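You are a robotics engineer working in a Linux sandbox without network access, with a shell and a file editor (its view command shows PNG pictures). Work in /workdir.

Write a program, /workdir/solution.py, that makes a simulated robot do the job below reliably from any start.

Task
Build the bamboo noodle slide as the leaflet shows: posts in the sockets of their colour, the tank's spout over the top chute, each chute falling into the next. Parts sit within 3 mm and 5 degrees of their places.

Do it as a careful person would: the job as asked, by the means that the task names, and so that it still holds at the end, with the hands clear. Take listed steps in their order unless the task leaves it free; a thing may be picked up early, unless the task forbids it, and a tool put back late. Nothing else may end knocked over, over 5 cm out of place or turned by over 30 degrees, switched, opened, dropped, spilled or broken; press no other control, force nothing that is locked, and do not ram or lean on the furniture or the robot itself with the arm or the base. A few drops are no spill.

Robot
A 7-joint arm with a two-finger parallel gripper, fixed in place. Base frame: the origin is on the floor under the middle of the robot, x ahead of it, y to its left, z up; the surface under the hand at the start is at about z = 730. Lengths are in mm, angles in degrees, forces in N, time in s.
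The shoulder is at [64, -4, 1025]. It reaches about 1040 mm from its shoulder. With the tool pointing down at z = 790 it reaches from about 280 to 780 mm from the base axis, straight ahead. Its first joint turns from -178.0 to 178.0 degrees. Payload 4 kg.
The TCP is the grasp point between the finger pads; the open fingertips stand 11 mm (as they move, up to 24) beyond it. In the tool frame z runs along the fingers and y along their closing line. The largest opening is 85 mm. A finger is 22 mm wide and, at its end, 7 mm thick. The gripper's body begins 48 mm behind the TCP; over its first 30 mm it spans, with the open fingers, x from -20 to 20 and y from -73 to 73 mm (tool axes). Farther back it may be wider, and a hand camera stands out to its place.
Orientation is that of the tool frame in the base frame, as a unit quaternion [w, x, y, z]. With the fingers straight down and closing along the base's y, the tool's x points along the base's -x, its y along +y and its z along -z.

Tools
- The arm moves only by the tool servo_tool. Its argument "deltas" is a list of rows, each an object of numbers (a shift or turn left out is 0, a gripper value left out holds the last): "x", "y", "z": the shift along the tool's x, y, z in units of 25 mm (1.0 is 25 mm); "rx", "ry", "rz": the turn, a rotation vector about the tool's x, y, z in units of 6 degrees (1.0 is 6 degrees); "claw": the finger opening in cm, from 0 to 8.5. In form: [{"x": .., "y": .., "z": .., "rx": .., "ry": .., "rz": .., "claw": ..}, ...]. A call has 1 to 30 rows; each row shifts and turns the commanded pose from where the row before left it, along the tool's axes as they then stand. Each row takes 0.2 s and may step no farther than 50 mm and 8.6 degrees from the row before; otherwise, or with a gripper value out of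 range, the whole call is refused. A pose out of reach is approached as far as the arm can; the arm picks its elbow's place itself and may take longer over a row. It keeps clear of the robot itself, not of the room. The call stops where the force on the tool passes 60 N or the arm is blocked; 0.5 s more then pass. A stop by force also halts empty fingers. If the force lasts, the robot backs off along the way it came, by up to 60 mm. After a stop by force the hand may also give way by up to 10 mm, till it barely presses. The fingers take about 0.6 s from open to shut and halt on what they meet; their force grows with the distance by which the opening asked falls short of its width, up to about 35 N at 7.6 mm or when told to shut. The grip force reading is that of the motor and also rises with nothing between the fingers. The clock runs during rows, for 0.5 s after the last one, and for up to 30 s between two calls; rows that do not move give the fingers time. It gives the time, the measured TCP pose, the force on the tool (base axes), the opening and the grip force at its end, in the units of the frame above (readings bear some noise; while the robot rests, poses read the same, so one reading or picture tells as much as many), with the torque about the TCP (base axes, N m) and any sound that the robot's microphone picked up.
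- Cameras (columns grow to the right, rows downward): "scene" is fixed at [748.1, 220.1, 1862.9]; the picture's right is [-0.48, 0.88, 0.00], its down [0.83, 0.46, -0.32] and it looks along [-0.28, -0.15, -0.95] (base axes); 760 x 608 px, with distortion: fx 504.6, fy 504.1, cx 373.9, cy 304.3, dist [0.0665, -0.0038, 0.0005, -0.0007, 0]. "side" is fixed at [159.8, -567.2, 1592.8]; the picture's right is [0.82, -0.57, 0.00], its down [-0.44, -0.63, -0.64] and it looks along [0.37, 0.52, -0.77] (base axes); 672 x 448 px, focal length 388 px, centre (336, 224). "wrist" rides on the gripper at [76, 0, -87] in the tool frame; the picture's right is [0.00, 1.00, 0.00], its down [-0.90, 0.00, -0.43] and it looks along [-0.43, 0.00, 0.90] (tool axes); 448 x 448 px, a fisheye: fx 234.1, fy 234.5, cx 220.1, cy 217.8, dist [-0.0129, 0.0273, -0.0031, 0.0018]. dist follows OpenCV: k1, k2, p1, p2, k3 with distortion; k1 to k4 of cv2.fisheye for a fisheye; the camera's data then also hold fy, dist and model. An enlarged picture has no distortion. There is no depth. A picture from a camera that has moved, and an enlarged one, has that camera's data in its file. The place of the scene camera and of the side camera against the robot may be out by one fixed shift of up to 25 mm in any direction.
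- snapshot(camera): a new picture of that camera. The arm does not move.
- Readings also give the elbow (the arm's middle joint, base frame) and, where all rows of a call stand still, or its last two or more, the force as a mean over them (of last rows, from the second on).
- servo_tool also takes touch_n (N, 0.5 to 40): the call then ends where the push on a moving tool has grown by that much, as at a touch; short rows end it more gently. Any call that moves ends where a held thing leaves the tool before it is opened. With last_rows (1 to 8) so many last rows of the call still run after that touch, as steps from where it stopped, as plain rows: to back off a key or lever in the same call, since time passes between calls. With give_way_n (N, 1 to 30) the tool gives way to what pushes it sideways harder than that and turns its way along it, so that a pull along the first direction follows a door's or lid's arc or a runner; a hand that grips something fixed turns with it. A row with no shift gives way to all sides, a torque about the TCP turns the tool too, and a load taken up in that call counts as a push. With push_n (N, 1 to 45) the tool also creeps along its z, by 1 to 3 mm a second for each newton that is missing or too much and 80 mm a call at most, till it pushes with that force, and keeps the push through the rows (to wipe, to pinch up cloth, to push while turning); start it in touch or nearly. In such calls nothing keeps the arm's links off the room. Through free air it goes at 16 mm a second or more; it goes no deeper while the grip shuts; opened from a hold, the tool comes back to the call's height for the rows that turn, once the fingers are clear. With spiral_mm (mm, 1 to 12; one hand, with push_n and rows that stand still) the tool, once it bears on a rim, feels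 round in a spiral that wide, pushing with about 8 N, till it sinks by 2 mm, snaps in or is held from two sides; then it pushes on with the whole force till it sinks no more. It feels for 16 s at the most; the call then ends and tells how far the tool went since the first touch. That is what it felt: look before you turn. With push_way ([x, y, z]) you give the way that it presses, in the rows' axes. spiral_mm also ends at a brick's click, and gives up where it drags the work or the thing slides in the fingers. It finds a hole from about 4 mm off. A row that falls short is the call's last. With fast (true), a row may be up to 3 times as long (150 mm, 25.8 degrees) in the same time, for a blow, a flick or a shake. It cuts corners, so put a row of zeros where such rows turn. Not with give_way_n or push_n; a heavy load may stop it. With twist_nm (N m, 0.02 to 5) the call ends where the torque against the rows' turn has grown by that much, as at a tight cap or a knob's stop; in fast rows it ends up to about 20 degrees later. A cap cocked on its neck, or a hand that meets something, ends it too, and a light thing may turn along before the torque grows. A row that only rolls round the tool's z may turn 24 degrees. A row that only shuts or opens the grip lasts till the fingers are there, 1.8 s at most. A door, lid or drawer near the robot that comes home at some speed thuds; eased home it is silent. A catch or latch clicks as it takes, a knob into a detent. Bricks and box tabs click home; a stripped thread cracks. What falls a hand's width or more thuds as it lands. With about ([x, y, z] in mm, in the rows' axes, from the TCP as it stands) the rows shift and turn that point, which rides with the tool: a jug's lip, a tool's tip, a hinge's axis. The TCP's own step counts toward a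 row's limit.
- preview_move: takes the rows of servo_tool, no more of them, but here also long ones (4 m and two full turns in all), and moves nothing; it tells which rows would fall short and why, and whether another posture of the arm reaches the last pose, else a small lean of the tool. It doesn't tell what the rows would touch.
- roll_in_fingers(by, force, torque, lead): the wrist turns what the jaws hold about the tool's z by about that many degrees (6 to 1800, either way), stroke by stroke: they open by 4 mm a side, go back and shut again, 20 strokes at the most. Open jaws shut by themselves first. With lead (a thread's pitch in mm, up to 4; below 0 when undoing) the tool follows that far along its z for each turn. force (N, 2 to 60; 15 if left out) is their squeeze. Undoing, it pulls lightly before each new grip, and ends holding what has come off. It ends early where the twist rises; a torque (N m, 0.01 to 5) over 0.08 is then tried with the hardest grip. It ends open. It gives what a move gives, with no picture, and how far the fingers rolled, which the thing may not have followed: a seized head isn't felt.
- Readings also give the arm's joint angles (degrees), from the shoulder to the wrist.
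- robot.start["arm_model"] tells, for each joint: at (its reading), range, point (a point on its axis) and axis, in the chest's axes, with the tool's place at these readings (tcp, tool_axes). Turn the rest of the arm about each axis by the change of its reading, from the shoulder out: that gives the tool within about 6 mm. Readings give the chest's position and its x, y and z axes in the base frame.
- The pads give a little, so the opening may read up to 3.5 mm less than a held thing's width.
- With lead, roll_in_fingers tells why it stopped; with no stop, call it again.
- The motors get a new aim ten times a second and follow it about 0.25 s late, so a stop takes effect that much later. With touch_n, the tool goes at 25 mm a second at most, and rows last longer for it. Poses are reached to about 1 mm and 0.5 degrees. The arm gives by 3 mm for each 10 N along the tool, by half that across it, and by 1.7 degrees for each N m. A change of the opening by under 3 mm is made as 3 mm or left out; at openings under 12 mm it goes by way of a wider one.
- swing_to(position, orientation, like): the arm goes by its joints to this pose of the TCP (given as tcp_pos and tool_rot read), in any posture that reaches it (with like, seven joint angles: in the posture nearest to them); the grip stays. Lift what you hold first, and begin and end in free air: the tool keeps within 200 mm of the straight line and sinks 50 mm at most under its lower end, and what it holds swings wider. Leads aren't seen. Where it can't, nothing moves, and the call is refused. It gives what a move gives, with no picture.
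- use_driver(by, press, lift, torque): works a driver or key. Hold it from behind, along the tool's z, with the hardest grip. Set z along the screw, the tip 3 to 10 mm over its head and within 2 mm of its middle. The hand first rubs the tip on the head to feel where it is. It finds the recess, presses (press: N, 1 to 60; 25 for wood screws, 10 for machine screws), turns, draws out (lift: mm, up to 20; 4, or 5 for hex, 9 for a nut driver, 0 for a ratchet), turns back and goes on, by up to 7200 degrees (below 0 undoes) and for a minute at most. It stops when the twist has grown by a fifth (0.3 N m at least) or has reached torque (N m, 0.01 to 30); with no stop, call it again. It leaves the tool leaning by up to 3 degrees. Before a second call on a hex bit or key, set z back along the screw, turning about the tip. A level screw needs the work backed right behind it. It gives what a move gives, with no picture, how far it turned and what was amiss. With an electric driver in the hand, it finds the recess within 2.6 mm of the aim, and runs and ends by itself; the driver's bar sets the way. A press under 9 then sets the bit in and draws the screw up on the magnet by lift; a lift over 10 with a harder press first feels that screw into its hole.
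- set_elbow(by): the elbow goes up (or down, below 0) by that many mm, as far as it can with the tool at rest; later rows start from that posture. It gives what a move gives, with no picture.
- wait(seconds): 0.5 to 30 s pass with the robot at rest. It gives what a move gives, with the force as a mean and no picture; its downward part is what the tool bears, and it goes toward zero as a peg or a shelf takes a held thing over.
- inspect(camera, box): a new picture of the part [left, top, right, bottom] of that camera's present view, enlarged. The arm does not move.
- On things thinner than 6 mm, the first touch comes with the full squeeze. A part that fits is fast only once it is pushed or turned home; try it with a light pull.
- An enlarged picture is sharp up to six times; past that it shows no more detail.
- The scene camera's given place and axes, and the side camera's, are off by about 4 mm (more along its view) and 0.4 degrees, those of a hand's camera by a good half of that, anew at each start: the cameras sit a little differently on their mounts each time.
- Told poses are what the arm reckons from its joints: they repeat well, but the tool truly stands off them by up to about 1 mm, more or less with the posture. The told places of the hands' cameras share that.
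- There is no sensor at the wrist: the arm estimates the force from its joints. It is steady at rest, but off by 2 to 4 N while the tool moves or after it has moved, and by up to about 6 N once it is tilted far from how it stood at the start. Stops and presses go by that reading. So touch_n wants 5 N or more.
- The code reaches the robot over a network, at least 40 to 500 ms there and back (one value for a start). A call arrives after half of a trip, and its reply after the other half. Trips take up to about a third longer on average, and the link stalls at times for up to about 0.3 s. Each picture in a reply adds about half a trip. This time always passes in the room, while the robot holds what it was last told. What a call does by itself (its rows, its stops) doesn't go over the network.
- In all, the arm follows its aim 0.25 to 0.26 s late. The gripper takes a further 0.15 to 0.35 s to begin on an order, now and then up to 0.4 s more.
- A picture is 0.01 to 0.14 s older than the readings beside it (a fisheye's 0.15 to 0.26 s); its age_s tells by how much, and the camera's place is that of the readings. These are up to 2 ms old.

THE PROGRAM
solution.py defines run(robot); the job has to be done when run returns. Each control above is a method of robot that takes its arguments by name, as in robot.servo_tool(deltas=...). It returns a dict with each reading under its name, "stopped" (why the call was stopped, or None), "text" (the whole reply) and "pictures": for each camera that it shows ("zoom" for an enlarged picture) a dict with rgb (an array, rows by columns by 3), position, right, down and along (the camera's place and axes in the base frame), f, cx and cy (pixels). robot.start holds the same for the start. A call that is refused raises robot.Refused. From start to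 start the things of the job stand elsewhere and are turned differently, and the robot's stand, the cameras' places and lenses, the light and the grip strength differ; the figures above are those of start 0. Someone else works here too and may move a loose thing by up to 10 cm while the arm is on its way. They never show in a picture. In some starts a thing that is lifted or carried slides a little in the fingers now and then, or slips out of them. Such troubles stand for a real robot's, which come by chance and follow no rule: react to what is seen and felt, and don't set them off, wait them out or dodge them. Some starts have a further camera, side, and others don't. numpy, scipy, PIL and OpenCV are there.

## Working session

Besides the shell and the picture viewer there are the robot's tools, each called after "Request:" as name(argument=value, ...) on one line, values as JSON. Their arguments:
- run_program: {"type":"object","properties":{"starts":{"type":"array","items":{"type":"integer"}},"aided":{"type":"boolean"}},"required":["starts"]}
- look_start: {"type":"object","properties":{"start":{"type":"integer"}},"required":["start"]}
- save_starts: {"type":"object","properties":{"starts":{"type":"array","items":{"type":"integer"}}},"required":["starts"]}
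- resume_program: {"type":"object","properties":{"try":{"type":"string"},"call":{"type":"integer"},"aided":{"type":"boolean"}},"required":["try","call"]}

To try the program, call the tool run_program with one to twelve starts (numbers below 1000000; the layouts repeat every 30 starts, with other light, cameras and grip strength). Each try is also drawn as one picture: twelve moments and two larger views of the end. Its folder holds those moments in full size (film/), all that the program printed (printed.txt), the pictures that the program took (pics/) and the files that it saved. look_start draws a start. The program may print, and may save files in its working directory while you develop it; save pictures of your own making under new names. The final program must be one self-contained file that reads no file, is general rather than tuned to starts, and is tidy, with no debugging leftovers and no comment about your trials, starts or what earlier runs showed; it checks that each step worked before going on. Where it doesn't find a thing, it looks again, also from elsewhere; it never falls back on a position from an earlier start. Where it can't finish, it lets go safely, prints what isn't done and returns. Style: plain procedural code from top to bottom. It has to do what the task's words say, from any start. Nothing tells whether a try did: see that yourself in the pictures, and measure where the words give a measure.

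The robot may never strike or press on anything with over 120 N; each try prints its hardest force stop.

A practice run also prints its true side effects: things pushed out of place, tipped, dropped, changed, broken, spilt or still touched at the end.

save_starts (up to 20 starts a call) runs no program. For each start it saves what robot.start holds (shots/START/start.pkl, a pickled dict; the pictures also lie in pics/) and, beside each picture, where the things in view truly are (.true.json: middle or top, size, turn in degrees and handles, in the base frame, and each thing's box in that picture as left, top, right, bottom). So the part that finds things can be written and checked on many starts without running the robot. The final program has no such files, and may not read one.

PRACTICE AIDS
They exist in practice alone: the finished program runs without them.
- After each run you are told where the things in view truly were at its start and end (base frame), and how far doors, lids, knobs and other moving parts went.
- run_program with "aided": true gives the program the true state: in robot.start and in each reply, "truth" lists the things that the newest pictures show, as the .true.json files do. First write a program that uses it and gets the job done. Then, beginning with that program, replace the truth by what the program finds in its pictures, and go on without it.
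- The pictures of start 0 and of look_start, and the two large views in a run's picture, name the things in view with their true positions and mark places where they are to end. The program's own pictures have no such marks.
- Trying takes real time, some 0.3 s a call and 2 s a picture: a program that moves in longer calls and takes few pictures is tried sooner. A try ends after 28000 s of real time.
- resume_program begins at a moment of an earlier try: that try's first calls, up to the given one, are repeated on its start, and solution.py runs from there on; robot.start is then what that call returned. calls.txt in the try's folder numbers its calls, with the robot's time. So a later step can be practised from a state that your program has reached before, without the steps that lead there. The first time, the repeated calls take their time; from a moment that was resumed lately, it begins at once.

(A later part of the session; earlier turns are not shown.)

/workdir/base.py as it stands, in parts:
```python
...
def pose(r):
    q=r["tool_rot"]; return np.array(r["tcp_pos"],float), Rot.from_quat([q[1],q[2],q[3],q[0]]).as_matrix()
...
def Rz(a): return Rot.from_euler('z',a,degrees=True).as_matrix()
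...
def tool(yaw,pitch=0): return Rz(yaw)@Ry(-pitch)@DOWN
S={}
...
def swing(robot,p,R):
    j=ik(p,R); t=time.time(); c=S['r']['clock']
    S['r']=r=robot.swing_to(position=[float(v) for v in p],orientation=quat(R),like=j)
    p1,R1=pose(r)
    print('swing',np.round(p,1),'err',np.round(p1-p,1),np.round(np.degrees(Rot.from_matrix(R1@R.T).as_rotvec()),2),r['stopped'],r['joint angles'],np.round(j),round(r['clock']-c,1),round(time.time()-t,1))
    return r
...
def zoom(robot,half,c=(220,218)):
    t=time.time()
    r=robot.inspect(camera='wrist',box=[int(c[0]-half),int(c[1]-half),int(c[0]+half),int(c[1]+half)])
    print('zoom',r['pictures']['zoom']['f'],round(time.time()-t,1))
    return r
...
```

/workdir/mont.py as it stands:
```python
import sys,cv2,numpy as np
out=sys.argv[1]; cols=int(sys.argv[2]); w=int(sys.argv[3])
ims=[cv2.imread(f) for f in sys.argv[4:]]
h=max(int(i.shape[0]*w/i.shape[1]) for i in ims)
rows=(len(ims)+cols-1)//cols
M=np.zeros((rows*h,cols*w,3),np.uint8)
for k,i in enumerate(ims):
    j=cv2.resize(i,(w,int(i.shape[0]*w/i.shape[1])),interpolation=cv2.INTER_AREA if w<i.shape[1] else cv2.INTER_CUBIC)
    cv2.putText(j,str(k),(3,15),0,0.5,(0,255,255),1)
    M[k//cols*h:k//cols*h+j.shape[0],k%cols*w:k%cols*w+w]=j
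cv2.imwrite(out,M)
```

Request:
run_program(starts=[0])

```text
start 0: the program ran to its end; ended at 49 s after 41 calls; force stops 0; side effects: none; picture: runs/010_start0/film.png
truly, at the start (base frame, mm): noodle slide board middle [432.0, 54.0, 752.0], turned -92.0 degrees; short bamboo post middle [310.0, 262.0, 758.0], turned 85.0 degrees; short bamboo post middle [444.0, 610.0, 758.0], turned 174.0 degrees; medium bamboo post middle [462.0, 343.0, 784.0], turned -69.0 degrees; medium bamboo post middle [558.0, 532.0, 784.0], turned -162.0 degrees; long bamboo post middle [390.0, 323.0, 808.0], turned -7.0 degrees; long bamboo post middle [620.0, 525.0, 808.0], turned 1.0 degrees; tank bamboo post middle [373.0, 422.0, 836.0], turned -95.0 degrees; bamboo chute middle [766.0, 374.0, 758.0], turned -45.0 degrees; bamboo chute middle [592.0, 389.0, 758.0], turned 90.0 degrees; bamboo chute middle [711.0, 214.0, 758.0], turned -9.0 degrees; bamboo water tank middle [321.0, -398.0, 760.0], turned -93.0 degrees; tank lid middle [343.0, -295.0, 744.0], turned 170.0 degrees; catch tub middle [368.0, -185.0, 751.0], turned -90.0 degrees; bamboo sieve middle [490.0, -199.0, 746.0], turned -94.0 degrees; dipping cup middle [492.0, -313.0, 754.0], turned 36.0 degrees
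truly, at the end (base frame, mm): noodle slide board middle [432.0, 54.0, 752.0], turned -92.0 degrees; short bamboo post middle [310.0, 262.0, 758.0], turned 85.0 degrees; short bamboo post middle [444.0, 610.0, 758.0], turned 174.0 degrees; medium bamboo post middle [462.0, 343.0, 784.0], turned -69.0 degrees; medium bamboo post middle [558.0, 532.0, 784.0], turned -162.0 degrees; long bamboo post middle [390.0, 323.0, 808.0], turned -7.0 degrees; long bamboo post middle [620.0, 525.0, 808.0], turned 1.0 degrees; tank bamboo post middle [373.0, 422.0, 836.0], turned -95.0 degrees; bamboo chute middle [766.0, 374.0, 758.0], turned -45.0 degrees; bamboo chute middle [592.0, 389.0, 758.0], turned 90.0 degrees; bamboo chute middle [711.0, 214.0, 758.0], turned -9.0 degrees; bamboo water tank middle [321.0, -398.0, 760.0], turned -93.0 degrees; tank lid middle [343.0, -295.0, 744.0], turned 170.0 degrees; catch tub middle [368.0, -185.0, 751.0], turned -90.0 degrees; bamboo sieve middle [490.0, -199.0, 746.0], turned -94.0 degrees; dipping cup middle [492.0, -313.0, 754.0], turned 36.0 degrees
swing [ 450   50 1050] err [0.  0.5 0.1] [0.   0.34 0.34] None [7.8, 12.3, 0.8, 91.8, -0.2, 76.2, -6.7] [ 7. 12.  0. 92. -0. 76. -7.] 7.8 6.7
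swing [ 450  300 1100] err [ 0.   0.4 -0.1] [-0.25  0.07  0.04] None [36.7, 25.3, -1.5, 64.1, 0.8, 90.9, -18.0] [ 38.  25.   0.  64.  -0.  91. -18.] 2.3 2.5
swing [ 495.4  384.7 1006.3] err [ 0.1 -0.   0.5] [-0.31 -0.15  0.03] None [39.1, 49.0, -1.8, 39.1, -1.9, 101.3, -20.7] [ 40.  49.   0.  39.  -3. 101. -20.] 1.8 1.2
zoom 1305.3 1.4
zoom 1162.9 0.8
zoom 906.7 0.8
zoom 646.9 0.7
swing [ 472.7  263.3 1022.6] err [ 0.4 -0.4  0.2] [ 0.11 -0.04 -0.26] None [27.0, 27.2, 1.4, 75.9, -10.6, 79.4, -73.8] [ 26.  27.   0.  76. -10.  79. -74.] 3.9 2.4
zoom 1190.3 1.0
zoom 1167.9 1.2
zoom 903.6 0.8
zoom 659.0 0.9
swing [ 450    0 1100] err [-0.1 -0.4 -0.3] [ 0.23  0.11 -0.11] None [0.1, 10.6, 0.6, 84.8, -0.3, 84.8, 0.4] [ 0. 11.  0. 85. -0. 85. -0.] 4.9 3.5
swing [ 374.5 -265.3  979. ] err [-0.2 -0.4 -0.3] [ 0.12 -0.03 -0.01] None [-39.8, 3.9, 5.8, 122.2, -13.9, 30.4, 26.1] [-45.   4.   0. 122. -12.  30.  24.] 3.5 2.5
zoom 1008.2 0.7
zoom 1311.6 0.8
zoom 966.1 0.9
zoom 916.9 0.9
zoom 1231.8 0.8
swing [ 492.8 -313.8  923.9] err [ 0.4 -0.3 -0.2] [ 0.18  0.14 -0.01] None [-33.3, 47.7, 1.5, 58.1, 2.6, 89.0, 14.3] [-34.  47.   0.  59.   4.  89.  13.] 4.2 2.8
zoom 1000.7 0.9
zoom 1326.6 0.8
zoom 982.5 0.8
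zoom 858.6 0.8
zoom 1213.4 0.7
SIDE [331.7, -322.9, 1061.3] [0.404, 0.864, -0.27, -0.129] 85.2 [1.4, 22.6, 26.4, 98.8, 40.5, 76.6, -26.1]
go [ 331.5 -322.5 1061.1] err [ 0.3 -0.   0.1] [-0.26 -0.03 -0.26] None [-9.0, 21.8, 11.6, 98.5, 44.7, 80.4, 59.0] [0.6, 1.4, 1.3] [] 2.2
SIDE [331.7, -322.6, 1061.3] [0.197, 0.805, 0.414, -0.378] 85.2 [-9.0, 21.8, 11.7, 98.4, 44.6, 80.4, 58.8]
claw 40 40.8 0.0
SIDE [331.7, -322.6, 1061.3] [0.197, 0.805, 0.414, -0.378] 40.8 [-9.0, 21.8, 11.7, 98.4, 44.6, 80.4, 58.8]
claw 10 9.5 0.0
SIDE [331.7, -322.6, 1061.3] [0.197, 0.805, 0.414, -0.378] 9.5 [-9.0, 21.8, 11.7, 98.4, 44.6, 80.4, 58.8]
```

```bash
cd /workdir; cat > meas.py <<'E'
import json,glob,cv2,numpy as np
from base import *
def load(f):
    c=json.load(open(f[:-4]+'.json')); c={k:(np.array(v,float) if isinstance(v,list) else v) for k,v in c.items()}
    c['rgb']=cv2.imread(f)[:,:,::-1].copy(); return c
def grid(f,p,R,ax,lo,hi,s=3.0,step=20):
    c=load(f); u=np.arange(lo[0],hi[0],1/s); v=np.arange(lo[1],hi[1],1/s); U,V=np.meshgrid(u,v)
    X=p+U[...,None]*R[:,ax[0]]+V[...,None]*R[:,ax[1]]-c['position']
    z=X@c['along']; im=cv2.remap(c['rgb'][:,:,::-1].copy(),(X@c['right']/z*c['f']+c['cx']).astype('f4'),(X@c['down']/z*c['f']+c['cy']).astype('f4'),cv2.INTER_CUBIC)
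    im=(255*(im/255)**0.6).astype('u1'); o=im.copy()
    for a in range(int(np.ceil(lo[0]/step)*step),hi[0],step):
        x=int((a-lo[0])*s); cv2.line(o,(x,0),(x,9999),(0,0,255),1); cv2.putText(im,str(a),(x+1,12),0,0.4,(255,0,0)); cv2.putText(o,str(a),(x+1,12),0,0.4,(255,0,0))
    for a in range(int(np.ceil(lo[1]/step)*step),hi[1],step):
        y=int((a-lo[1])*s); cv2.line(o,(0,y),(9999,y),(0,0,255),1); cv2.putText(im,str(a),(1,y-2),0,0.4,(255,0,0)); cv2.putText(o,str(a),(1,y-2),0,0.4,(255,0,0))
    return cv2.addWeighted(im,0.6,o,0.4,0)
E
python3 - <<'E'
from meas import *
F=sorted(glob.glob('runs/010_start0/pics/*zoom.png'))[-4:]
p,R=pose({'tcp_pos':[331.7,-322.9,1061.3],'tool_rot':[0.404,0.864,-0.27,-0.129]})
a=grid(F[0],p,R,(0,2),(-80,-290),(130,50),2.5)
p,R=pose({'tcp_pos':[331.7,-322.6,1061.3],'tool_rot':[0.197,0.805,0.414,-0.378]})
cv2.imwrite('pics/m1.png',np.hstack([a]+[grid(f,p,R,(1,2),(-95,-290),(95,50),2.5) for f in F[1:]]))
E
python3 mont.py pics/m2.png 6 330 $(ls runs/010_start0/pics/*zoom.png | head -18)
```

```text
(no output)
```

View /workdir/pics/m1.png

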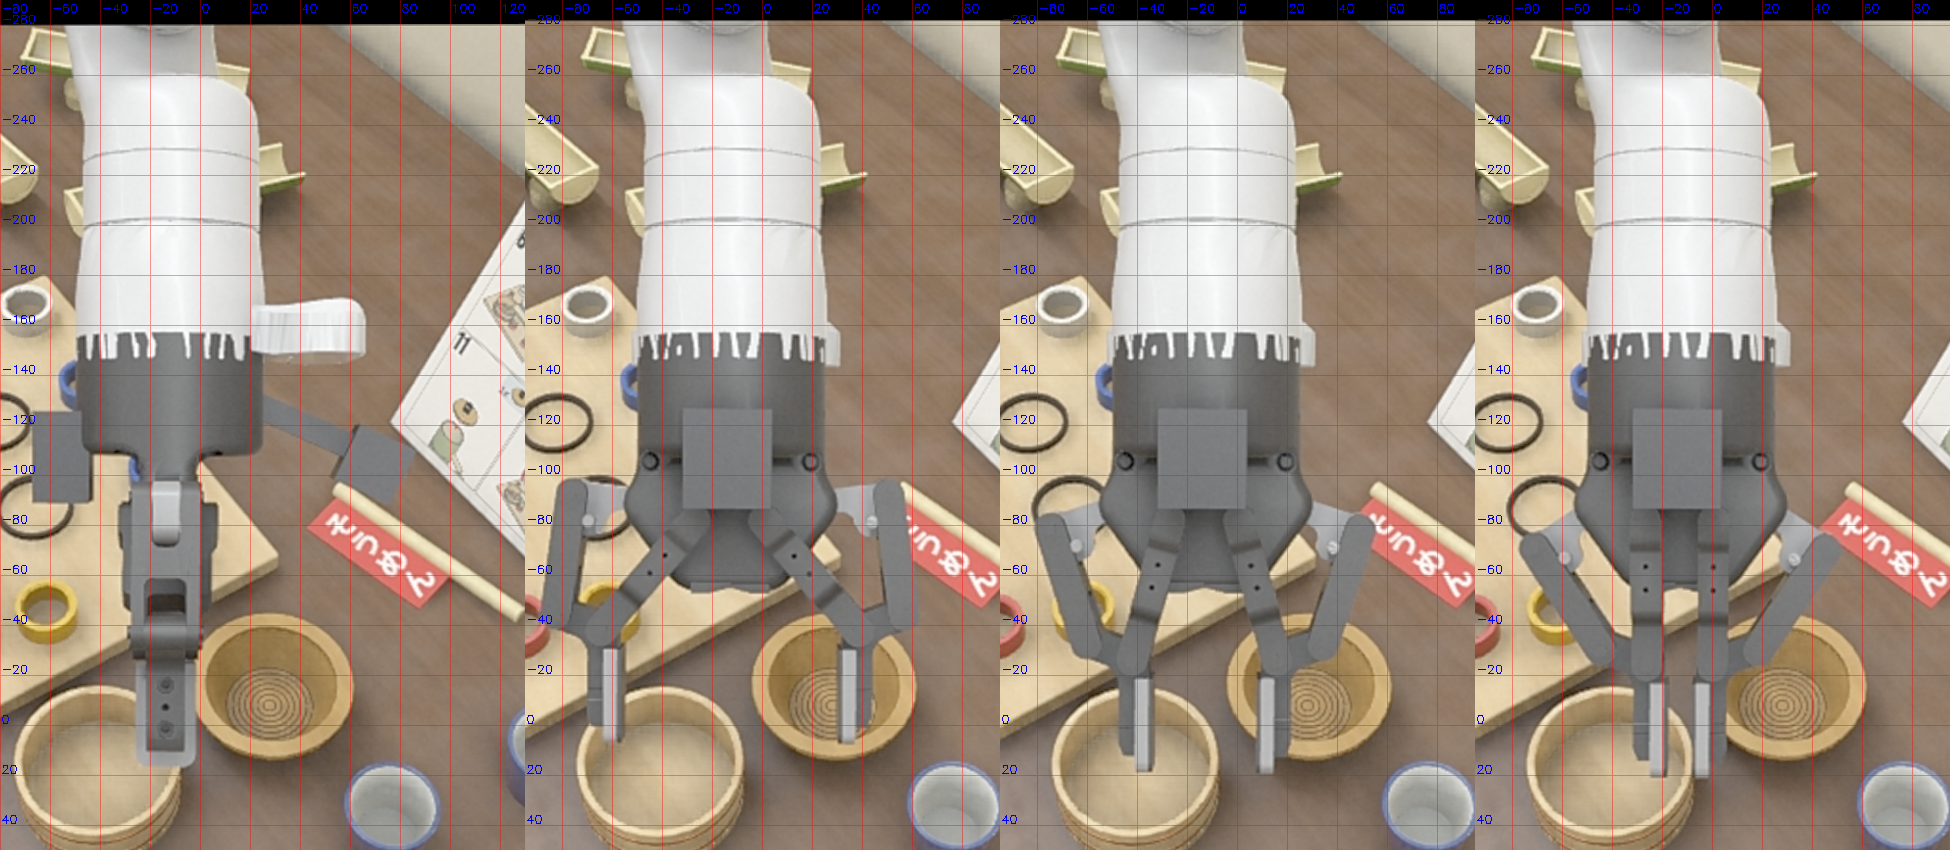

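View /workdir/pics/m2.png

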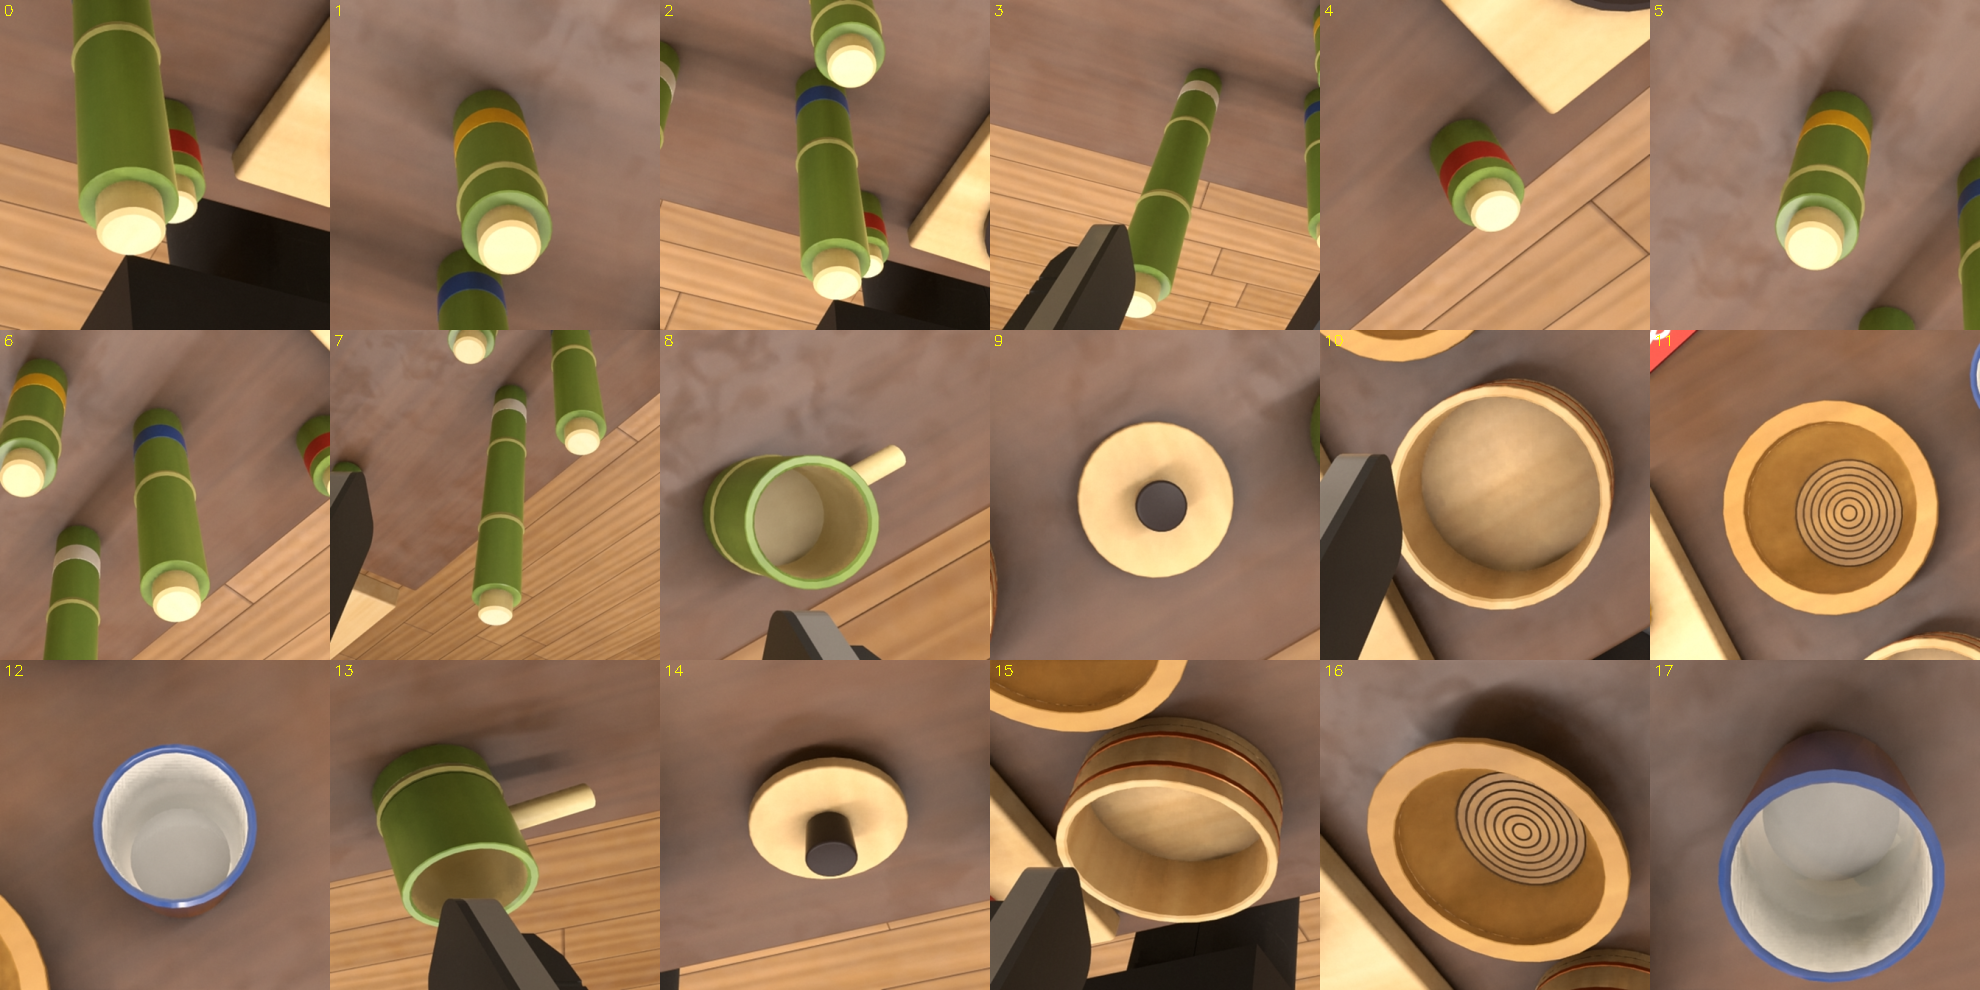

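```bash
cd /workdir; cat base.py > solution.py; cat >> solution.py <<'E'
def run(robot):
    S['r']=robot.start
    P=np.array([450,50,900.]); R=tool(180)
    swing(robot,[450,50,1050],R); swing(robot,P,R)
    def pr(t,r):
        p,Q=pose(r); print(t,r['clock'],np.round(p-P,1),np.round(np.degrees(Rot.from_matrix(Q@R.T).as_rotvec()),2),r['force'],r['stopped'],r['joint angles'])
    for i in range(4): pr('wait',robot.wait(seconds=0.5))
    for i in range(5): pr('zero',robot.servo_tool(deltas=[{}]))
    for i in range(2): pr('wait',robot.wait(seconds=0.5))
    for i in range(8): pr('x+.3',robot.servo_tool(deltas=[{'x':0.3/25}]))
    for i in range(8): pr('x-.3',robot.servo_tool(deltas=[{'x':-0.3/25}]))
    for i in range(4): pr('z+5',robot.servo_tool(deltas=[{'z':5/25}]))
    for i in range(2): pr('wait',robot.wait(seconds=0.5))
    for i in range(3): pr('z+10t',robot.servo_tool(deltas=[{'z':5/25}]*2,touch_n=8))
    pr('claw',robot.servo_tool(deltas=[{'claw':0}]))
    r=robot.servo_tool(deltas=[{'z':10/25}]*12,touch_n=8); pr('touch',r); print(r['text'])
    pr('wait',robot.wait(seconds=0.5))
    pr('zero',robot.servo_tool(deltas=[{}]))
    for i in range(4): pr('up1',robot.servo_tool(deltas=[{'z':-1/25}]))
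    pr('up',robot.servo_tool(deltas=[{'z':-10/25}]))
    r=robot.servo_tool(deltas=[{'z':1/25}]*20,touch_n=6); pr('touch',r); print(r['text'])
    pr('up',robot.servo_tool(deltas=[{'z':-10/25}]))
    r=robot.servo_tool(deltas=[{'z':2/25}]*15,touch_n=6); pr('touch',r)
    pr('up',robot.servo_tool(deltas=[{'z':-40/25}]*5))
    r=robot.set_elbow(by=-50); pr('elbow',r); print(r['elbow'])
    r=robot.set_elbow(by=200); pr('elbow',r); print(r['elbow'])
E
```

```text
(no output)
```

Request:
run_program(starts=[0])

```text
start 0: the program ran to its end; ended at 67 s after 53 calls; force stops 0; side effects: none; picture: runs/011_start0/film.png
truly, at the start (base frame, mm): noodle slide board middle [432.0, 54.0, 752.0], turned -92.0 degrees; short bamboo post middle [310.0, 262.0, 758.0], turned 85.0 degrees; short bamboo post middle [444.0, 610.0, 758.0], turned 174.0 degrees; medium bamboo post middle [462.0, 343.0, 784.0], turned -69.0 degrees; medium bamboo post middle [558.0, 532.0, 784.0], turned -162.0 degrees; long bamboo post middle [390.0, 323.0, 808.0], turned -7.0 degrees; long bamboo post middle [620.0, 525.0, 808.0], turned 1.0 degrees; tank bamboo post middle [373.0, 422.0, 836.0], turned -95.0 degrees; bamboo chute middle [766.0, 374.0, 758.0], turned -45.0 degrees; bamboo chute middle [592.0, 389.0, 758.0], turned 90.0 degrees; bamboo chute middle [711.0, 214.0, 758.0], turned -9.0 degrees; bamboo water tank middle [321.0, -398.0, 760.0], turned -93.0 degrees; tank lid middle [343.0, -295.0, 744.0], turned 170.0 degrees; catch tub middle [368.0, -185.0, 751.0], turned -90.0 degrees; bamboo sieve middle [490.0, -199.0, 746.0], turned -94.0 degrees; dipping cup middle [492.0, -313.0, 754.0], turned 36.0 degrees
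truly, at the end (base frame, mm): noodle slide board middle [432.0, 54.0, 752.0], turned -92.0 degrees; short bamboo post middle [310.0, 262.0, 758.0], turned 85.0 degrees; short bamboo post middle [444.0, 610.0, 758.0], turned 174.0 degrees; medium bamboo post middle [462.0, 343.0, 784.0], turned -69.0 degrees; medium bamboo post middle [558.0, 532.0, 784.0], turned -162.0 degrees; long bamboo post middle [390.0, 323.0, 808.0], turned -7.0 degrees; long bamboo post middle [620.0, 525.0, 808.0], turned 1.0 degrees; tank bamboo post middle [373.0, 422.0, 836.0], turned -95.0 degrees; bamboo chute middle [766.0, 374.0, 758.0], turned -45.0 degrees; bamboo chute middle [592.0, 389.0, 758.0], turned 90.0 degrees; bamboo chute middle [711.0, 214.0, 758.0], turned -9.0 degrees; bamboo water tank middle [321.0, -398.0, 760.0], turned -93.0 degrees; tank lid middle [343.0, -295.0, 744.0], turned 170.0 degrees; catch tub middle [368.0, -185.0, 751.0], turned -90.0 degrees; bamboo sieve middle [490.0, -199.0, 746.0], turned -94.0 degrees; dipping cup middle [492.0, -313.0, 754.0], turned 36.0 degrees
as far along as the tool got
wait 48.3 [   0.    -0.4 -126.2] [ 0.23 -0.    0.  ] [0.0, -0.5, 1.0] None [7.1, 36.4, 0.3, 116.5, -0.8, 27.1, -6.2]
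zero 49.1 [   0.    -0.4 -126.2] [ 0.23 -0.    0.11] [0.0, -0.6, 0.9] None [7.2, 36.4, 0.3, 116.5, -0.8, 27.1, -6.2]
up1 49.8 [-1.000e-01 -4.000e-01 -1.252e+02] [ 0.23 -0.    0.11] [0.6, -0.9, 1.1] None [7.2, 36.3, 0.3, 116.5, -0.7, 27.3, -6.2]
up1 50.6 [  -0.2   -0.2 -124.1] [ 0.23 -0.    0.11] [0.3, -0.6, 1.0] None [7.2, 36.2, 0.3, 116.4, -0.7, 27.4, -6.2]
up1 51.4 [ 1.00e-01 -5.00e-01 -1.23e+02] [ 0.23 -0.    0.11] [0.5, -1.1, 0.7] None [7.2, 36.0, 0.3, 116.4, -0.7, 27.6, -6.2]
up1 52.1 [ 1.000e-01 -3.000e-01 -1.219e+02] [ 0.23 -0.    0.11] [0.4, -0.8, 0.5] None [7.2, 35.9, 0.3, 116.3, -0.7, 27.8, -6.2]
up 52.9 [   0.3   -0.2 -112.5] [ 0.23 -0.    0.11] [1.3, -0.6, -1.2] None [7.2, 34.6, 0.3, 116.0, -0.7, 29.3, -6.2]
touch 57.2 [ 1.00e-01  4.00e-01 -1.26e+02] [0.11 0.11 0.  ] [1.8, -0.3, -0.6] stopped in row 19: the force on the tool changed by as much as was asked; the commanded pose now lies on the row's line, as far along as the tool got [7.3, 36.5, 0.3, 116.4, -0.8, 27.2, -6.3]
clock: 57.2
tcp_pos: [450.1, 50.4, 774.0]
tool_rot: [-0.001, 1.0, 0.0, -0.001]
force: [1.8, -0.3, -0.6]
wrist_torque: [0.08, 0.27, 0.12]
finger_gap: 0.0
grip_force: 27.8
joint angles: [7.3, 36.5, 0.3, 116.4, -0.8, 27.2, -6.3]
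elbow: [308.9, 26.1, 1362.8]
joints allow a turn about the tool's z of: [230.0, -250.0]
chest position: [-0.0, 0.1, 1024.7]
chest axes: [[1.0, 0.0, 0.0], [0.0, 1.0, 0.0], [0.0, 0.0, 1.0]]
stopped in row 19: the force on the tool changed by as much as was asked; the commanded pose now lies on the row's line, as far along as the tool got
up 58.0 [-1.000e-01  2.000e-01 -1.159e+02] [ 0.23 -0.    0.11] [0.9, 0.0, -1.0] None [7.2, 35.1, 0.3, 116.2, -0.7, 28.7, -6.3]
touch 59.9 [-1.000e-01  1.000e-01 -1.263e+02] [ 0.11 -0.    0.11] [0.6, 2.4, 0.6] stopped in row 7: the force on the tool changed by as much as was asked; the commanded pose now lies on the row's line, as far along as the tool got [7.2, 36.4, 0.3, 116.5, -0.8, 27.1, -6.2]
up 61.5 [-0.1  0.4 73.9] [ 0.11 -0.23  0.  ] [1.1, -0.1, -1.0] None [7.5, 15.7, 0.5, 102.0, -0.3, 62.1, -6.9]
elbow 64.6 [-0.4  0.2 73.6] [ 0.23 -0.11  0.  ] [0.6, -0.4, 0.0] None [-39.6, 33.1, -71.9, 100.5, 33.2, 71.2, -40.9]
[226.9, -151.1, 1379.8]
elbow 66.9 [-0.3 -0.1 73.4] [ 0.11 -0.    0.  ] [0.2, 0.6, -0.5] None [-14.0, 18.2, -27.5, 101.2, 9.2, 62.8, -16.6]
[182.8, -36.9, 1426.0]
```

```bash
cd /workdir; head -45 runs/011_start0/printed.txt | cut -c1-150
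```

```text
swing [ 450   50 1050] err [0.  0.5 0.1] [0.   0.34 0.34] None [7.8, 12.3, 0.8, 91.8, -0.2, 76.2, -6.7] [ 7. 12.  0. 92. -0. 76. -7.] 7.8 6.1
swing [450.  50. 900.] err [-0.4 -0.4 -0.4] [ 0.11 -0.    0.  ] None [7.4, 21.7, 0.5, 109.3, -0.4, 48.9, -6.6] [  7.  22.   0. 109.  -0.  49.  -7.] 2.
wait 11.0 [ 0.  -0.3  0.1] [ 0.11 -0.    0.  ] [1.1, 0.0, 0.5] None [7.4, 21.7, 0.5, 109.3, -0.4, 49.0, -6.7]
wait 12.1 [ 0.  -0.3  0.1] [ 0.11 -0.    0.  ] [0.9, 0.1, 0.4] None [7.4, 21.7, 0.5, 109.3, -0.4, 49.0, -6.7]
wait 13.2 [ 0.  -0.3  0.1] [ 0.11 -0.    0.  ] [1.1, -0.1, 0.5] None [7.4, 21.7, 0.5, 109.3, -0.4, 49.0, -6.7]
wait 14.2 [ 0.  -0.3  0.1] [ 0.11 -0.    0.  ] [0.9, 0.0, 0.6] None [7.4, 21.7, 0.5, 109.3, -0.4, 49.0, -6.7]
zero 15.0 [ 0.  -0.3  0.1] [ 0.11 -0.    0.  ] [1.1, 0.0, 0.4] None [7.4, 21.7, 0.5, 109.3, -0.4, 49.0, -6.7]
zero 15.8 [ 0.  -0.3  0.1] [ 0.11 -0.    0.  ] [1.1, 0.1, 0.4] None [7.4, 21.7, 0.5, 109.3, -0.4, 49.0, -6.7]
zero 16.5 [ 0.  -0.3  0.1] [ 0.11 -0.    0.  ] [1.1, 0.1, 0.5] None [7.4, 21.7, 0.5, 109.3, -0.4, 49.0, -6.7]
zero 17.3 [ 0.  -0.3  0.1] [ 0.11 -0.    0.  ] [1.1, 0.0, 0.4] None [7.4, 21.7, 0.5, 109.3, -0.4, 49.0, -6.7]
zero 18.1 [ 0.  -0.3  0.1] [ 0.11 -0.    0.  ] [1.1, 0.2, 0.4] None [7.4, 21.7, 0.5, 109.3, -0.4, 49.0, -6.7]
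wait 19.1 [ 0.  -0.3  0.1] [ 0.11 -0.    0.  ] [1.0, 0.1, 0.4] None [7.4, 21.7, 0.5, 109.3, -0.4, 49.0, -6.7]
wait 20.2 [ 0.  -0.3  0.1] [ 0.11 -0.    0.  ] [1.1, 0.1, 0.3] None [7.4, 21.7, 0.5, 109.3, -0.4, 49.0, -6.7]
x+.3 21.0 [ 0.  -0.3  0.1] [ 0.11 -0.    0.  ] [1.0, 0.1, 0.4] None [7.4, 21.7, 0.5, 109.3, -0.4, 49.0, -6.7]
x+.3 21.7 [ 0.9  0.4 -0.1] [ 0.11 -0.    0.  ] [0.6, -0.2, 0.6] None [7.5, 21.8, 0.5, 109.1, -0.4, 49.0, -6.7]
x+.3 22.5 [ 0.8  0.4 -0.2] [ 0.11 -0.    0.  ] [0.5, -0.2, 0.6] None [7.5, 21.8, 0.5, 109.2, -0.4, 49.0, -6.7]
x+.3 23.3 [ 0.9  0.4 -0.1] [ 0.11 -0.    0.  ] [0.7, -0.2, 0.6] None [7.5, 21.8, 0.5, 109.2, -0.4, 49.0, -6.7]
x+.3 24.1 [ 0.8  0.4 -0.1] [ 0.11 -0.    0.  ] [0.6, 0.0, 0.6] None [7.5, 21.8, 0.5, 109.2, -0.4, 49.0, -6.7]
x+.3 24.8 [ 2.3 -0.2  0. ] [ 0.11 -0.    0.  ] [1.2, -0.2, 0.2] None [7.4, 21.9, 0.5, 108.9, -0.4, 49.1, -6.6]
x+.3 25.6 [ 2.2 -0.1  0. ] [ 0.11 -0.    0.  ] [1.2, -0.4, 0.2] None [7.4, 21.9, 0.5, 108.9, -0.4, 49.1, -6.6]
x+.3 26.4 [ 2.2 -0.1  0. ] [ 0.11 -0.    0.  ] [1.2, -0.4, 0.4] None [7.4, 21.9, 0.5, 108.9, -0.4, 49.1, -6.6]
x-.3 27.1 [ 2.2 -0.1  0. ] [ 0.11 -0.    0.  ] [1.1, -0.3, 0.3] None [7.4, 21.9, 0.5, 108.9, -0.4, 49.1, -6.6]
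x-.3 27.9 [ 2.2 -0.1  0. ] [ 0.11 -0.    0.  ] [1.1, -0.4, 0.3] None [7.4, 21.9, 0.5, 108.9, -0.4, 49.1, -6.6]
x-.3 28.7 [ 2.2 -0.1  0. ] [ 0.11 -0.    0.  ] [1.1, -0.4, 0.2] None [7.4, 21.9, 0.5, 108.9, -0.4, 49.1, -6.6]
x-.3 29.5 [ 1.  -0.5  0.1] [ 0.11 -0.    0.  ] [0.9, -0.4, 0.7] None [7.3, 21.8, 0.5, 109.1, -0.4, 49.0, -6.6]
x-.3 30.2 [0.6 0.5 0.1] [ 0.11 -0.    0.  ] [1.6, -0.5, 0.5] None [7.5, 21.8, 0.5, 109.2, -0.4, 49.0, -6.7]
x-.3 31.0 [0.7 0.4 0.3] [ 0.11 -0.    0.  ] [1.4, -0.7, 0.3] None [7.5, 21.8, 0.5, 109.2, -0.4, 49.0, -6.7]
x-.3 31.8 [0.7 0.4 0.2] [ 0.11 -0.    0.  ] [1.5, -0.6, 0.5] None [7.5, 21.8, 0.5, 109.2, -0.4, 49.0, -6.7]
x-.3 32.5 [-0.3 -0.2 -0.2] [ 0.11 -0.    0.  ] [0.8, -0.1, 0.2] None [7.4, 21.7, 0.5, 109.3, -0.4, 48.9, -6.7]
z+5 33.3 [ 0.3  0.  -5.3] [ 0.11 -0.11  0.  ] [0.5, -0.6, 0.1] None [7.4, 22.2, 0.5, 109.7, -0.4, 48.0, -6.7]
z+5 34.1 [  0.2  -0.1 -10.4] [ 0.11 -0.    0.  ] [1.1, -0.3, 0.7] None [7.4, 22.7, 0.5, 110.1, -0.4, 47.2, -6.6]
z+5 34.9 [  0.1   0.  -14.7] [ 0.11 -0.    0.  ] [0.1, -0.8, 1.3] None [7.4, 23.2, 0.5, 110.5, -0.4, 46.4, -6.6]
z+5 35.8 [ -0.2  -0.1 -20.5] [ 0.11 -0.    0.  ] [0.4, -0.3, 0.5] None [7.4, 23.7, 0.5, 110.9, -0.4, 45.4, -6.6]
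wait 36.9 [  0.    0.  -20.1] [ 0.11 -0.    0.  ] [0.4, -0.3, 0.4] None [7.4, 23.7, 0.5, 110.9, -0.4, 45.3, -6.6]
wait 38.0 [  0.    0.  -20.2] [ 0.11 -0.    0.  ] [0.4, -0.2, 0.4] None [7.4, 23.7, 0.5, 110.9, -0.4, 45.3, -6.6]
z+10t 38.9 [ -0.3  -0.5 -30.1] [ 0.11 -0.    0.  ] [1.0, -0.4, 0.0] None [7.3, 24.7, 0.5, 111.7, -0.5, 43.6, -6.5]
z+10t 39.9 [  0.2  -0.3 -39.9] [ 0.11 -0.    0.  ] [0.8, 0.0, 0.1] None [7.3, 25.8, 0.5, 112.3, -0.5, 41.9, -6.5]
z+10t 40.9 [  0.1  -0.2 -50. ] [ 0.11 -0.    0.  ] [0.3, -0.3, 0.3] None [7.3, 26.9, 0.5, 113.0, -0.5, 40.1, -6.5]
claw 43.1 [ -0.3  -0.2 -50.2] [ 0.11 -0.    0.  ] [0.1, -0.4, 0.4] None [7.3, 26.9, 0.5, 113.0, -0.5, 40.0, -6.5]
touch 47.2 [   0.    -0.4 -126.2] [0.11 0.11 0.11] [-0.1, -0.4, 1.8] stopped in row 9: the force on the tool changed by as much as was asked; the comm
clock: 47.2
tcp_pos: [450.0, 49.6, 773.8]
tool_rot: [-0.001, 1.0, 0.001, -0.001]
force: [-0.1, -0.4, 1.8]
wrist_torque: [0.12, -0.03, 0.1]
```

```bash
cd /workdir; cat >> meas.py <<'E'
from scipy.optimize import least_squares
def camfix(c,d):
    C=np.array([c['right'],c['down'],c['along']]); U,_,Vt=np.linalg.svd(C); C=U@Vt
    return c['position']+C.T@d[:3], Rot.from_rotvec(np.radians(d[3:6])).as_matrix()@C
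def proj(c,X,d=np.zeros(6)):
    p,C=camfix(c,d); Y=(X-p)@C.T
    return Y[...,:2]/Y[...,2:]*c['f']+[c['cx'],c['cy']]
def chan(c,k):
    if k not in c:
        I=cv2.GaussianBlur(c['rgb'].astype('f4'),(0,0),0.8); R,G,B=I[...,0],I[...,1],I[...,2]; s=R+G+B+60
        c[k]={'lum':s/3,'dark':-s/3,'green':(G-R)/s*600,'blue':(B-R)/s*300,'red':(R-G)/s*500,'yel':(R-B)/s*400,'b':B,'ngreen':(R-G)/s*600,'nblue':(R-B)/s*300}[k]
    return c[k]
def circ(x,y,z,r,n=48):
    a=np.arange(n)*2*np.pi/n; N=np.c_[np.cos(a),np.sin(a),0*a]
    return np.array([x,y,z])+abs(r)*N, N*np.sign(r)
def find(c,P,N,k,L,d):
    u=proj(c,P,d); n=proj(c,P+0.1*N,d)-u; t=proj(c,P+0.1*np.cross(N,[0,0,1.]),d)-u
    m=np.c_[t[:,1],-t[:,0]]; m/=np.linalg.norm(m,axis=1)[:,None]; m*=np.sign((m*n).sum(1))[:,None]
    s=np.arange(-L-1,L+1.1,0.5); G=u[:,None]+s[None,:,None]*m[:,None]
    pr=cv2.remap(chan(c,k),G[...,0].astype('f4'),G[...,1].astype('f4'),cv2.INTER_LINEAR)
    g=pr[:,:-2]-pr[:,2:]; s=s[1:-1]; i=np.argmax((g*np.exp(-0.5*(s/L)**2))[:,1:-1],1)+1; j=np.arange(len(i))
    a,b,e=g[j,i-1],g[j,i],g[j,i+1]; off=s[i]+0.5*np.clip(0.5*(a-e)/np.minimum(a-2*b+e,-1e-6),-1,1)
    h,w=c['rgb'].shape[:2]
    ok=(b>3)&(G.min(1).min(1)>1)&(G[...,0].max(1)<w-2)&(G[...,1].max(1)<h-2)
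    return u+off[:,None]*m,m,ok
def fit(views,model,x,Ls=(10,6,3,2),d=np.zeros(6),freecam=False,draw=None):
    x=np.r_[x,d] if freecam else np.array(x,float); x0=x.copy()
    D=lambda x:(x[-6:] if freecam else d)
    for L in Ls:
        obs=[[find(c,P,N,k,L,D(x)) for P,N,k in model(x,c)] for c in views]
        def res(x):
            out=[]
            for c,o in zip(views,obs):
                for (P,N,k),(u,m,ok) in zip(model(x,c),o):
                    if ok.any(): out.append(((proj(c,P[ok],D(x))-u[ok])*m[ok]).sum(1))
            return np.concatenate(out+[(x-x0)*0.02])
        r=least_squares(res,x,loss='cauchy',f_scale=max(0.5,L/5),max_nfev=12); x=r.x
    print('n',len(r.fun),'med',np.median(abs(r.fun)).round(2))
    if draw:
        for i,c in enumerate(views):
            im=cv2.resize(c['rgb'][:,:,::-1],None,fx=2,fy=2,interpolation=cv2.INTER_CUBIC)
            for P,N,k in model(x,c):
                for u in proj(c,P,D(x)): cv2.circle(im,tuple(np.clip(np.round((u+0.5)*2-0.5),-9999,9999).astype(int).tolist()),1,(255,0,255),-1)
            cv2.imwrite(f'pics/{draw}{i:02d}.png',im)
    return x
def back(c,u,z,d=np.zeros(6)):
    p,C=camfix(c,d); r=C.T@np.r_[(np.array(u)-[c['cx'],c['cy']])/c['f'],1]; return p+r*(z-p[2])/r[2]
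E
python3 - <<'E'
from meas import *
c=load(sorted(glob.glob('runs/004_start0/pics/*zoom.png'))[0])
R=Rz(-92)@np.diag([1,-1,1.])
cv2.imwrite('pics/m1.png',grid(sorted(glob.glob('runs/004_start0/pics/*zoom.png'))[0],np.array([432,54,756.]),R,(0,1),(-180,-150),(180,150),3,20))
E
```

```text
(no output)
```

View /workdir/pics/m1.png

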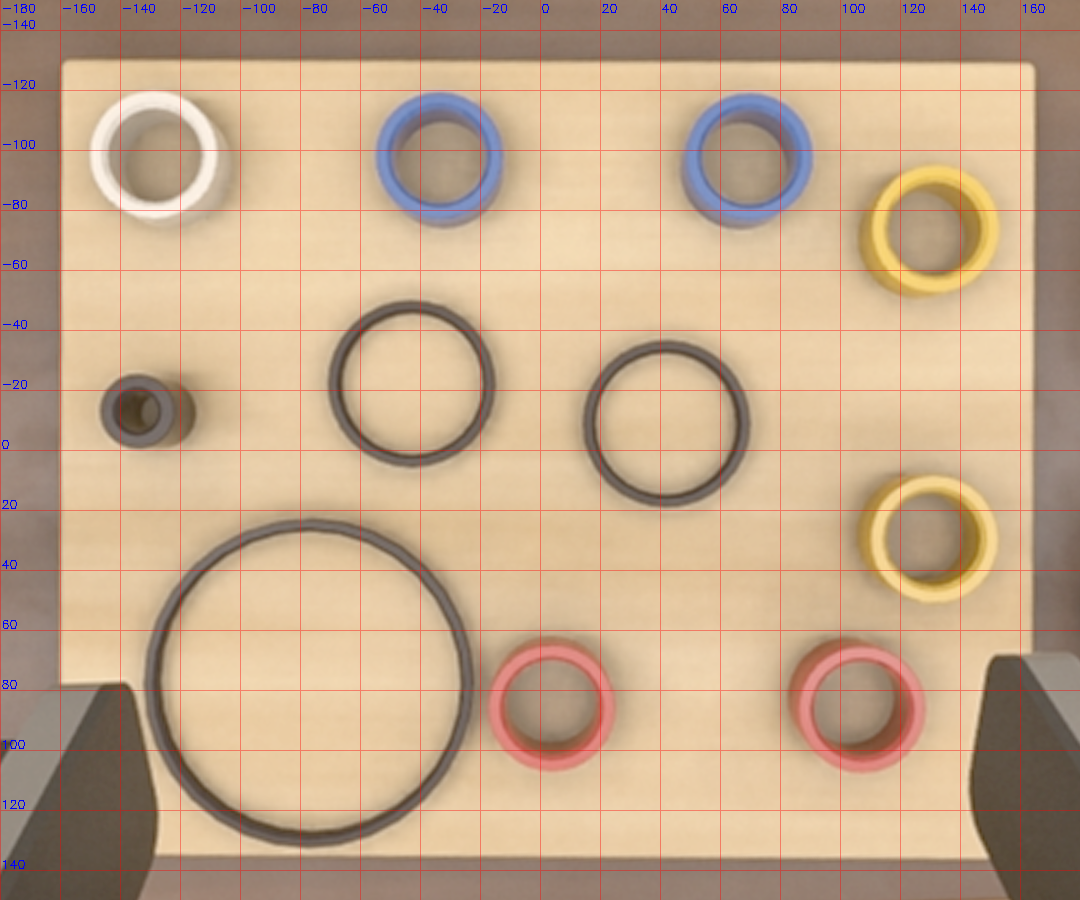

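```bash
cd /workdir; cat >> meas.py <<'E'
def tube(c,x,y,z0,z1,ri,ro,k,ch=0,n=48):
    out=[]
    P,N=circ(x,y,z1,ro,n); v=np.array([x,y,z1])-c['position']; 
    f=((c['position']-P)*N).sum(1)>0; P[f,2]=z0; out.append((P,N,k))
    if ri:
        P,N=circ(x,y,z1-ch,-ri,n); f=((c['position']-P)*N).sum(1)>0; P[f,2]=z0
        zo=np.where(f,z1-ch,z0); Q=P+(c['position']-P)*((zo-P[:,2])/(c['position'][2]-P[:,2]))[:,None]
        ok=np.hypot(Q[:,0]-x,Q[:,1]-y)<ri-1
        P[~ok]+=[0,0,0]; out.append((P,N,k,ok))
    return out
E
python3 - <<'E'
from meas import *
np.set_printoptions(precision=2,suppress=True,linewidth=200)
V=[load(f) for f in sorted(glob.glob('runs/009_start0/pics/*zoom.png'))[:16]+sorted(glob.glob('runs/004_start0/pics/*zoom.png'))[1:5]]
B=np.array([432,54.]);Rb=Rz(-92)[:2,:2]
xy=np.array([(-128,98),(-33,98),(69,98),(131,73),(131,-30),(107,-86),(4,-86),(-77,-78),(-42,22),(42,9),(-133,13)],float)
xy[:7]/=1.015; xy[10]/=1.04; xy[7:10]*=1.01
K=['b','blue','blue','yel','yel','red','red']
W=xy@Rb.T+B
x=np.r_[W.ravel(),744,762,15.5,20.5,748,23,27,51,55,774,12]
for c in V:
    p,C=camfix(c,np.zeros(6))
def model(x,c):
    W=x[:22].reshape(-1,2); z0,z1,ri,ro,z2,ci,co,ti,to,z3,fo=x[22:33]; o=[]
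    for i in range(11):
        if i<7: t=tube(c,*W[i],z0,z1,ri,ro,K[i],1.5)
        elif i==7: t=tube(c,*W[i],z0,z2,ti,to,'dark')
        elif i<10: t=tube(c,*W[i],z0,z2,ci,co,'dark')
        else: t=tube(c,*W[i],z0,z3,0,fo,'dark')
        for j,e in enumerate(t):
            P,N,k=e[:3]
            if len(e)>3:
                m=c.setdefault(('m',i,j),e[3]); P,N=P[m],N[m]
            if len(P): o.append((P,N,k))
    return o
x=fit(V,model,x,Ls=(8,5,3,2),freecam=True,draw='b')
W=x[:22].reshape(-1,2); print(W); print(x[22:])
a=np.degrees(np.arctan2(*(W[2]-W[0])[::-1])); print(a); print((W-B)@Rz(a)[:2,:2])
E
python3 mont.py pics/m1.png 3 660 pics/b0[0357].png pics/b1[24].png
```

```text
n 5882 med 0.39
[[533.61 179.38]
 [531.62  86.68]
 [529.29 -14.35]
 [504.82 -74.46]
 [403.79 -72.09]
 [348.83 -47.64]
 [351.18  53.34]
 [358.13 134.78]
 [458.19  98.29]
 [443.08  12.83]
 [450.01 184.26]]
[749.85 767.32  15.45  20.41 754.25  23.62  28.26  50.62  55.34 772.87  12.03  -4.01  -3.36  -1.52   0.05  -0.34   0.9 ]
-91.27577499464223
[[-127.61   98.79]
 [ -34.89   98.86]
 [  66.17   98.79]
 [ 126.8    75.66]
 [ 126.69  -25.4 ]
 [ 103.47  -80.89]
 [   2.46  -80.78]
 [ -79.12  -75.65]
 [ -44.86   25.2 ]
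 [  40.91   11.99]
 [-130.63   15.1 ]]
```

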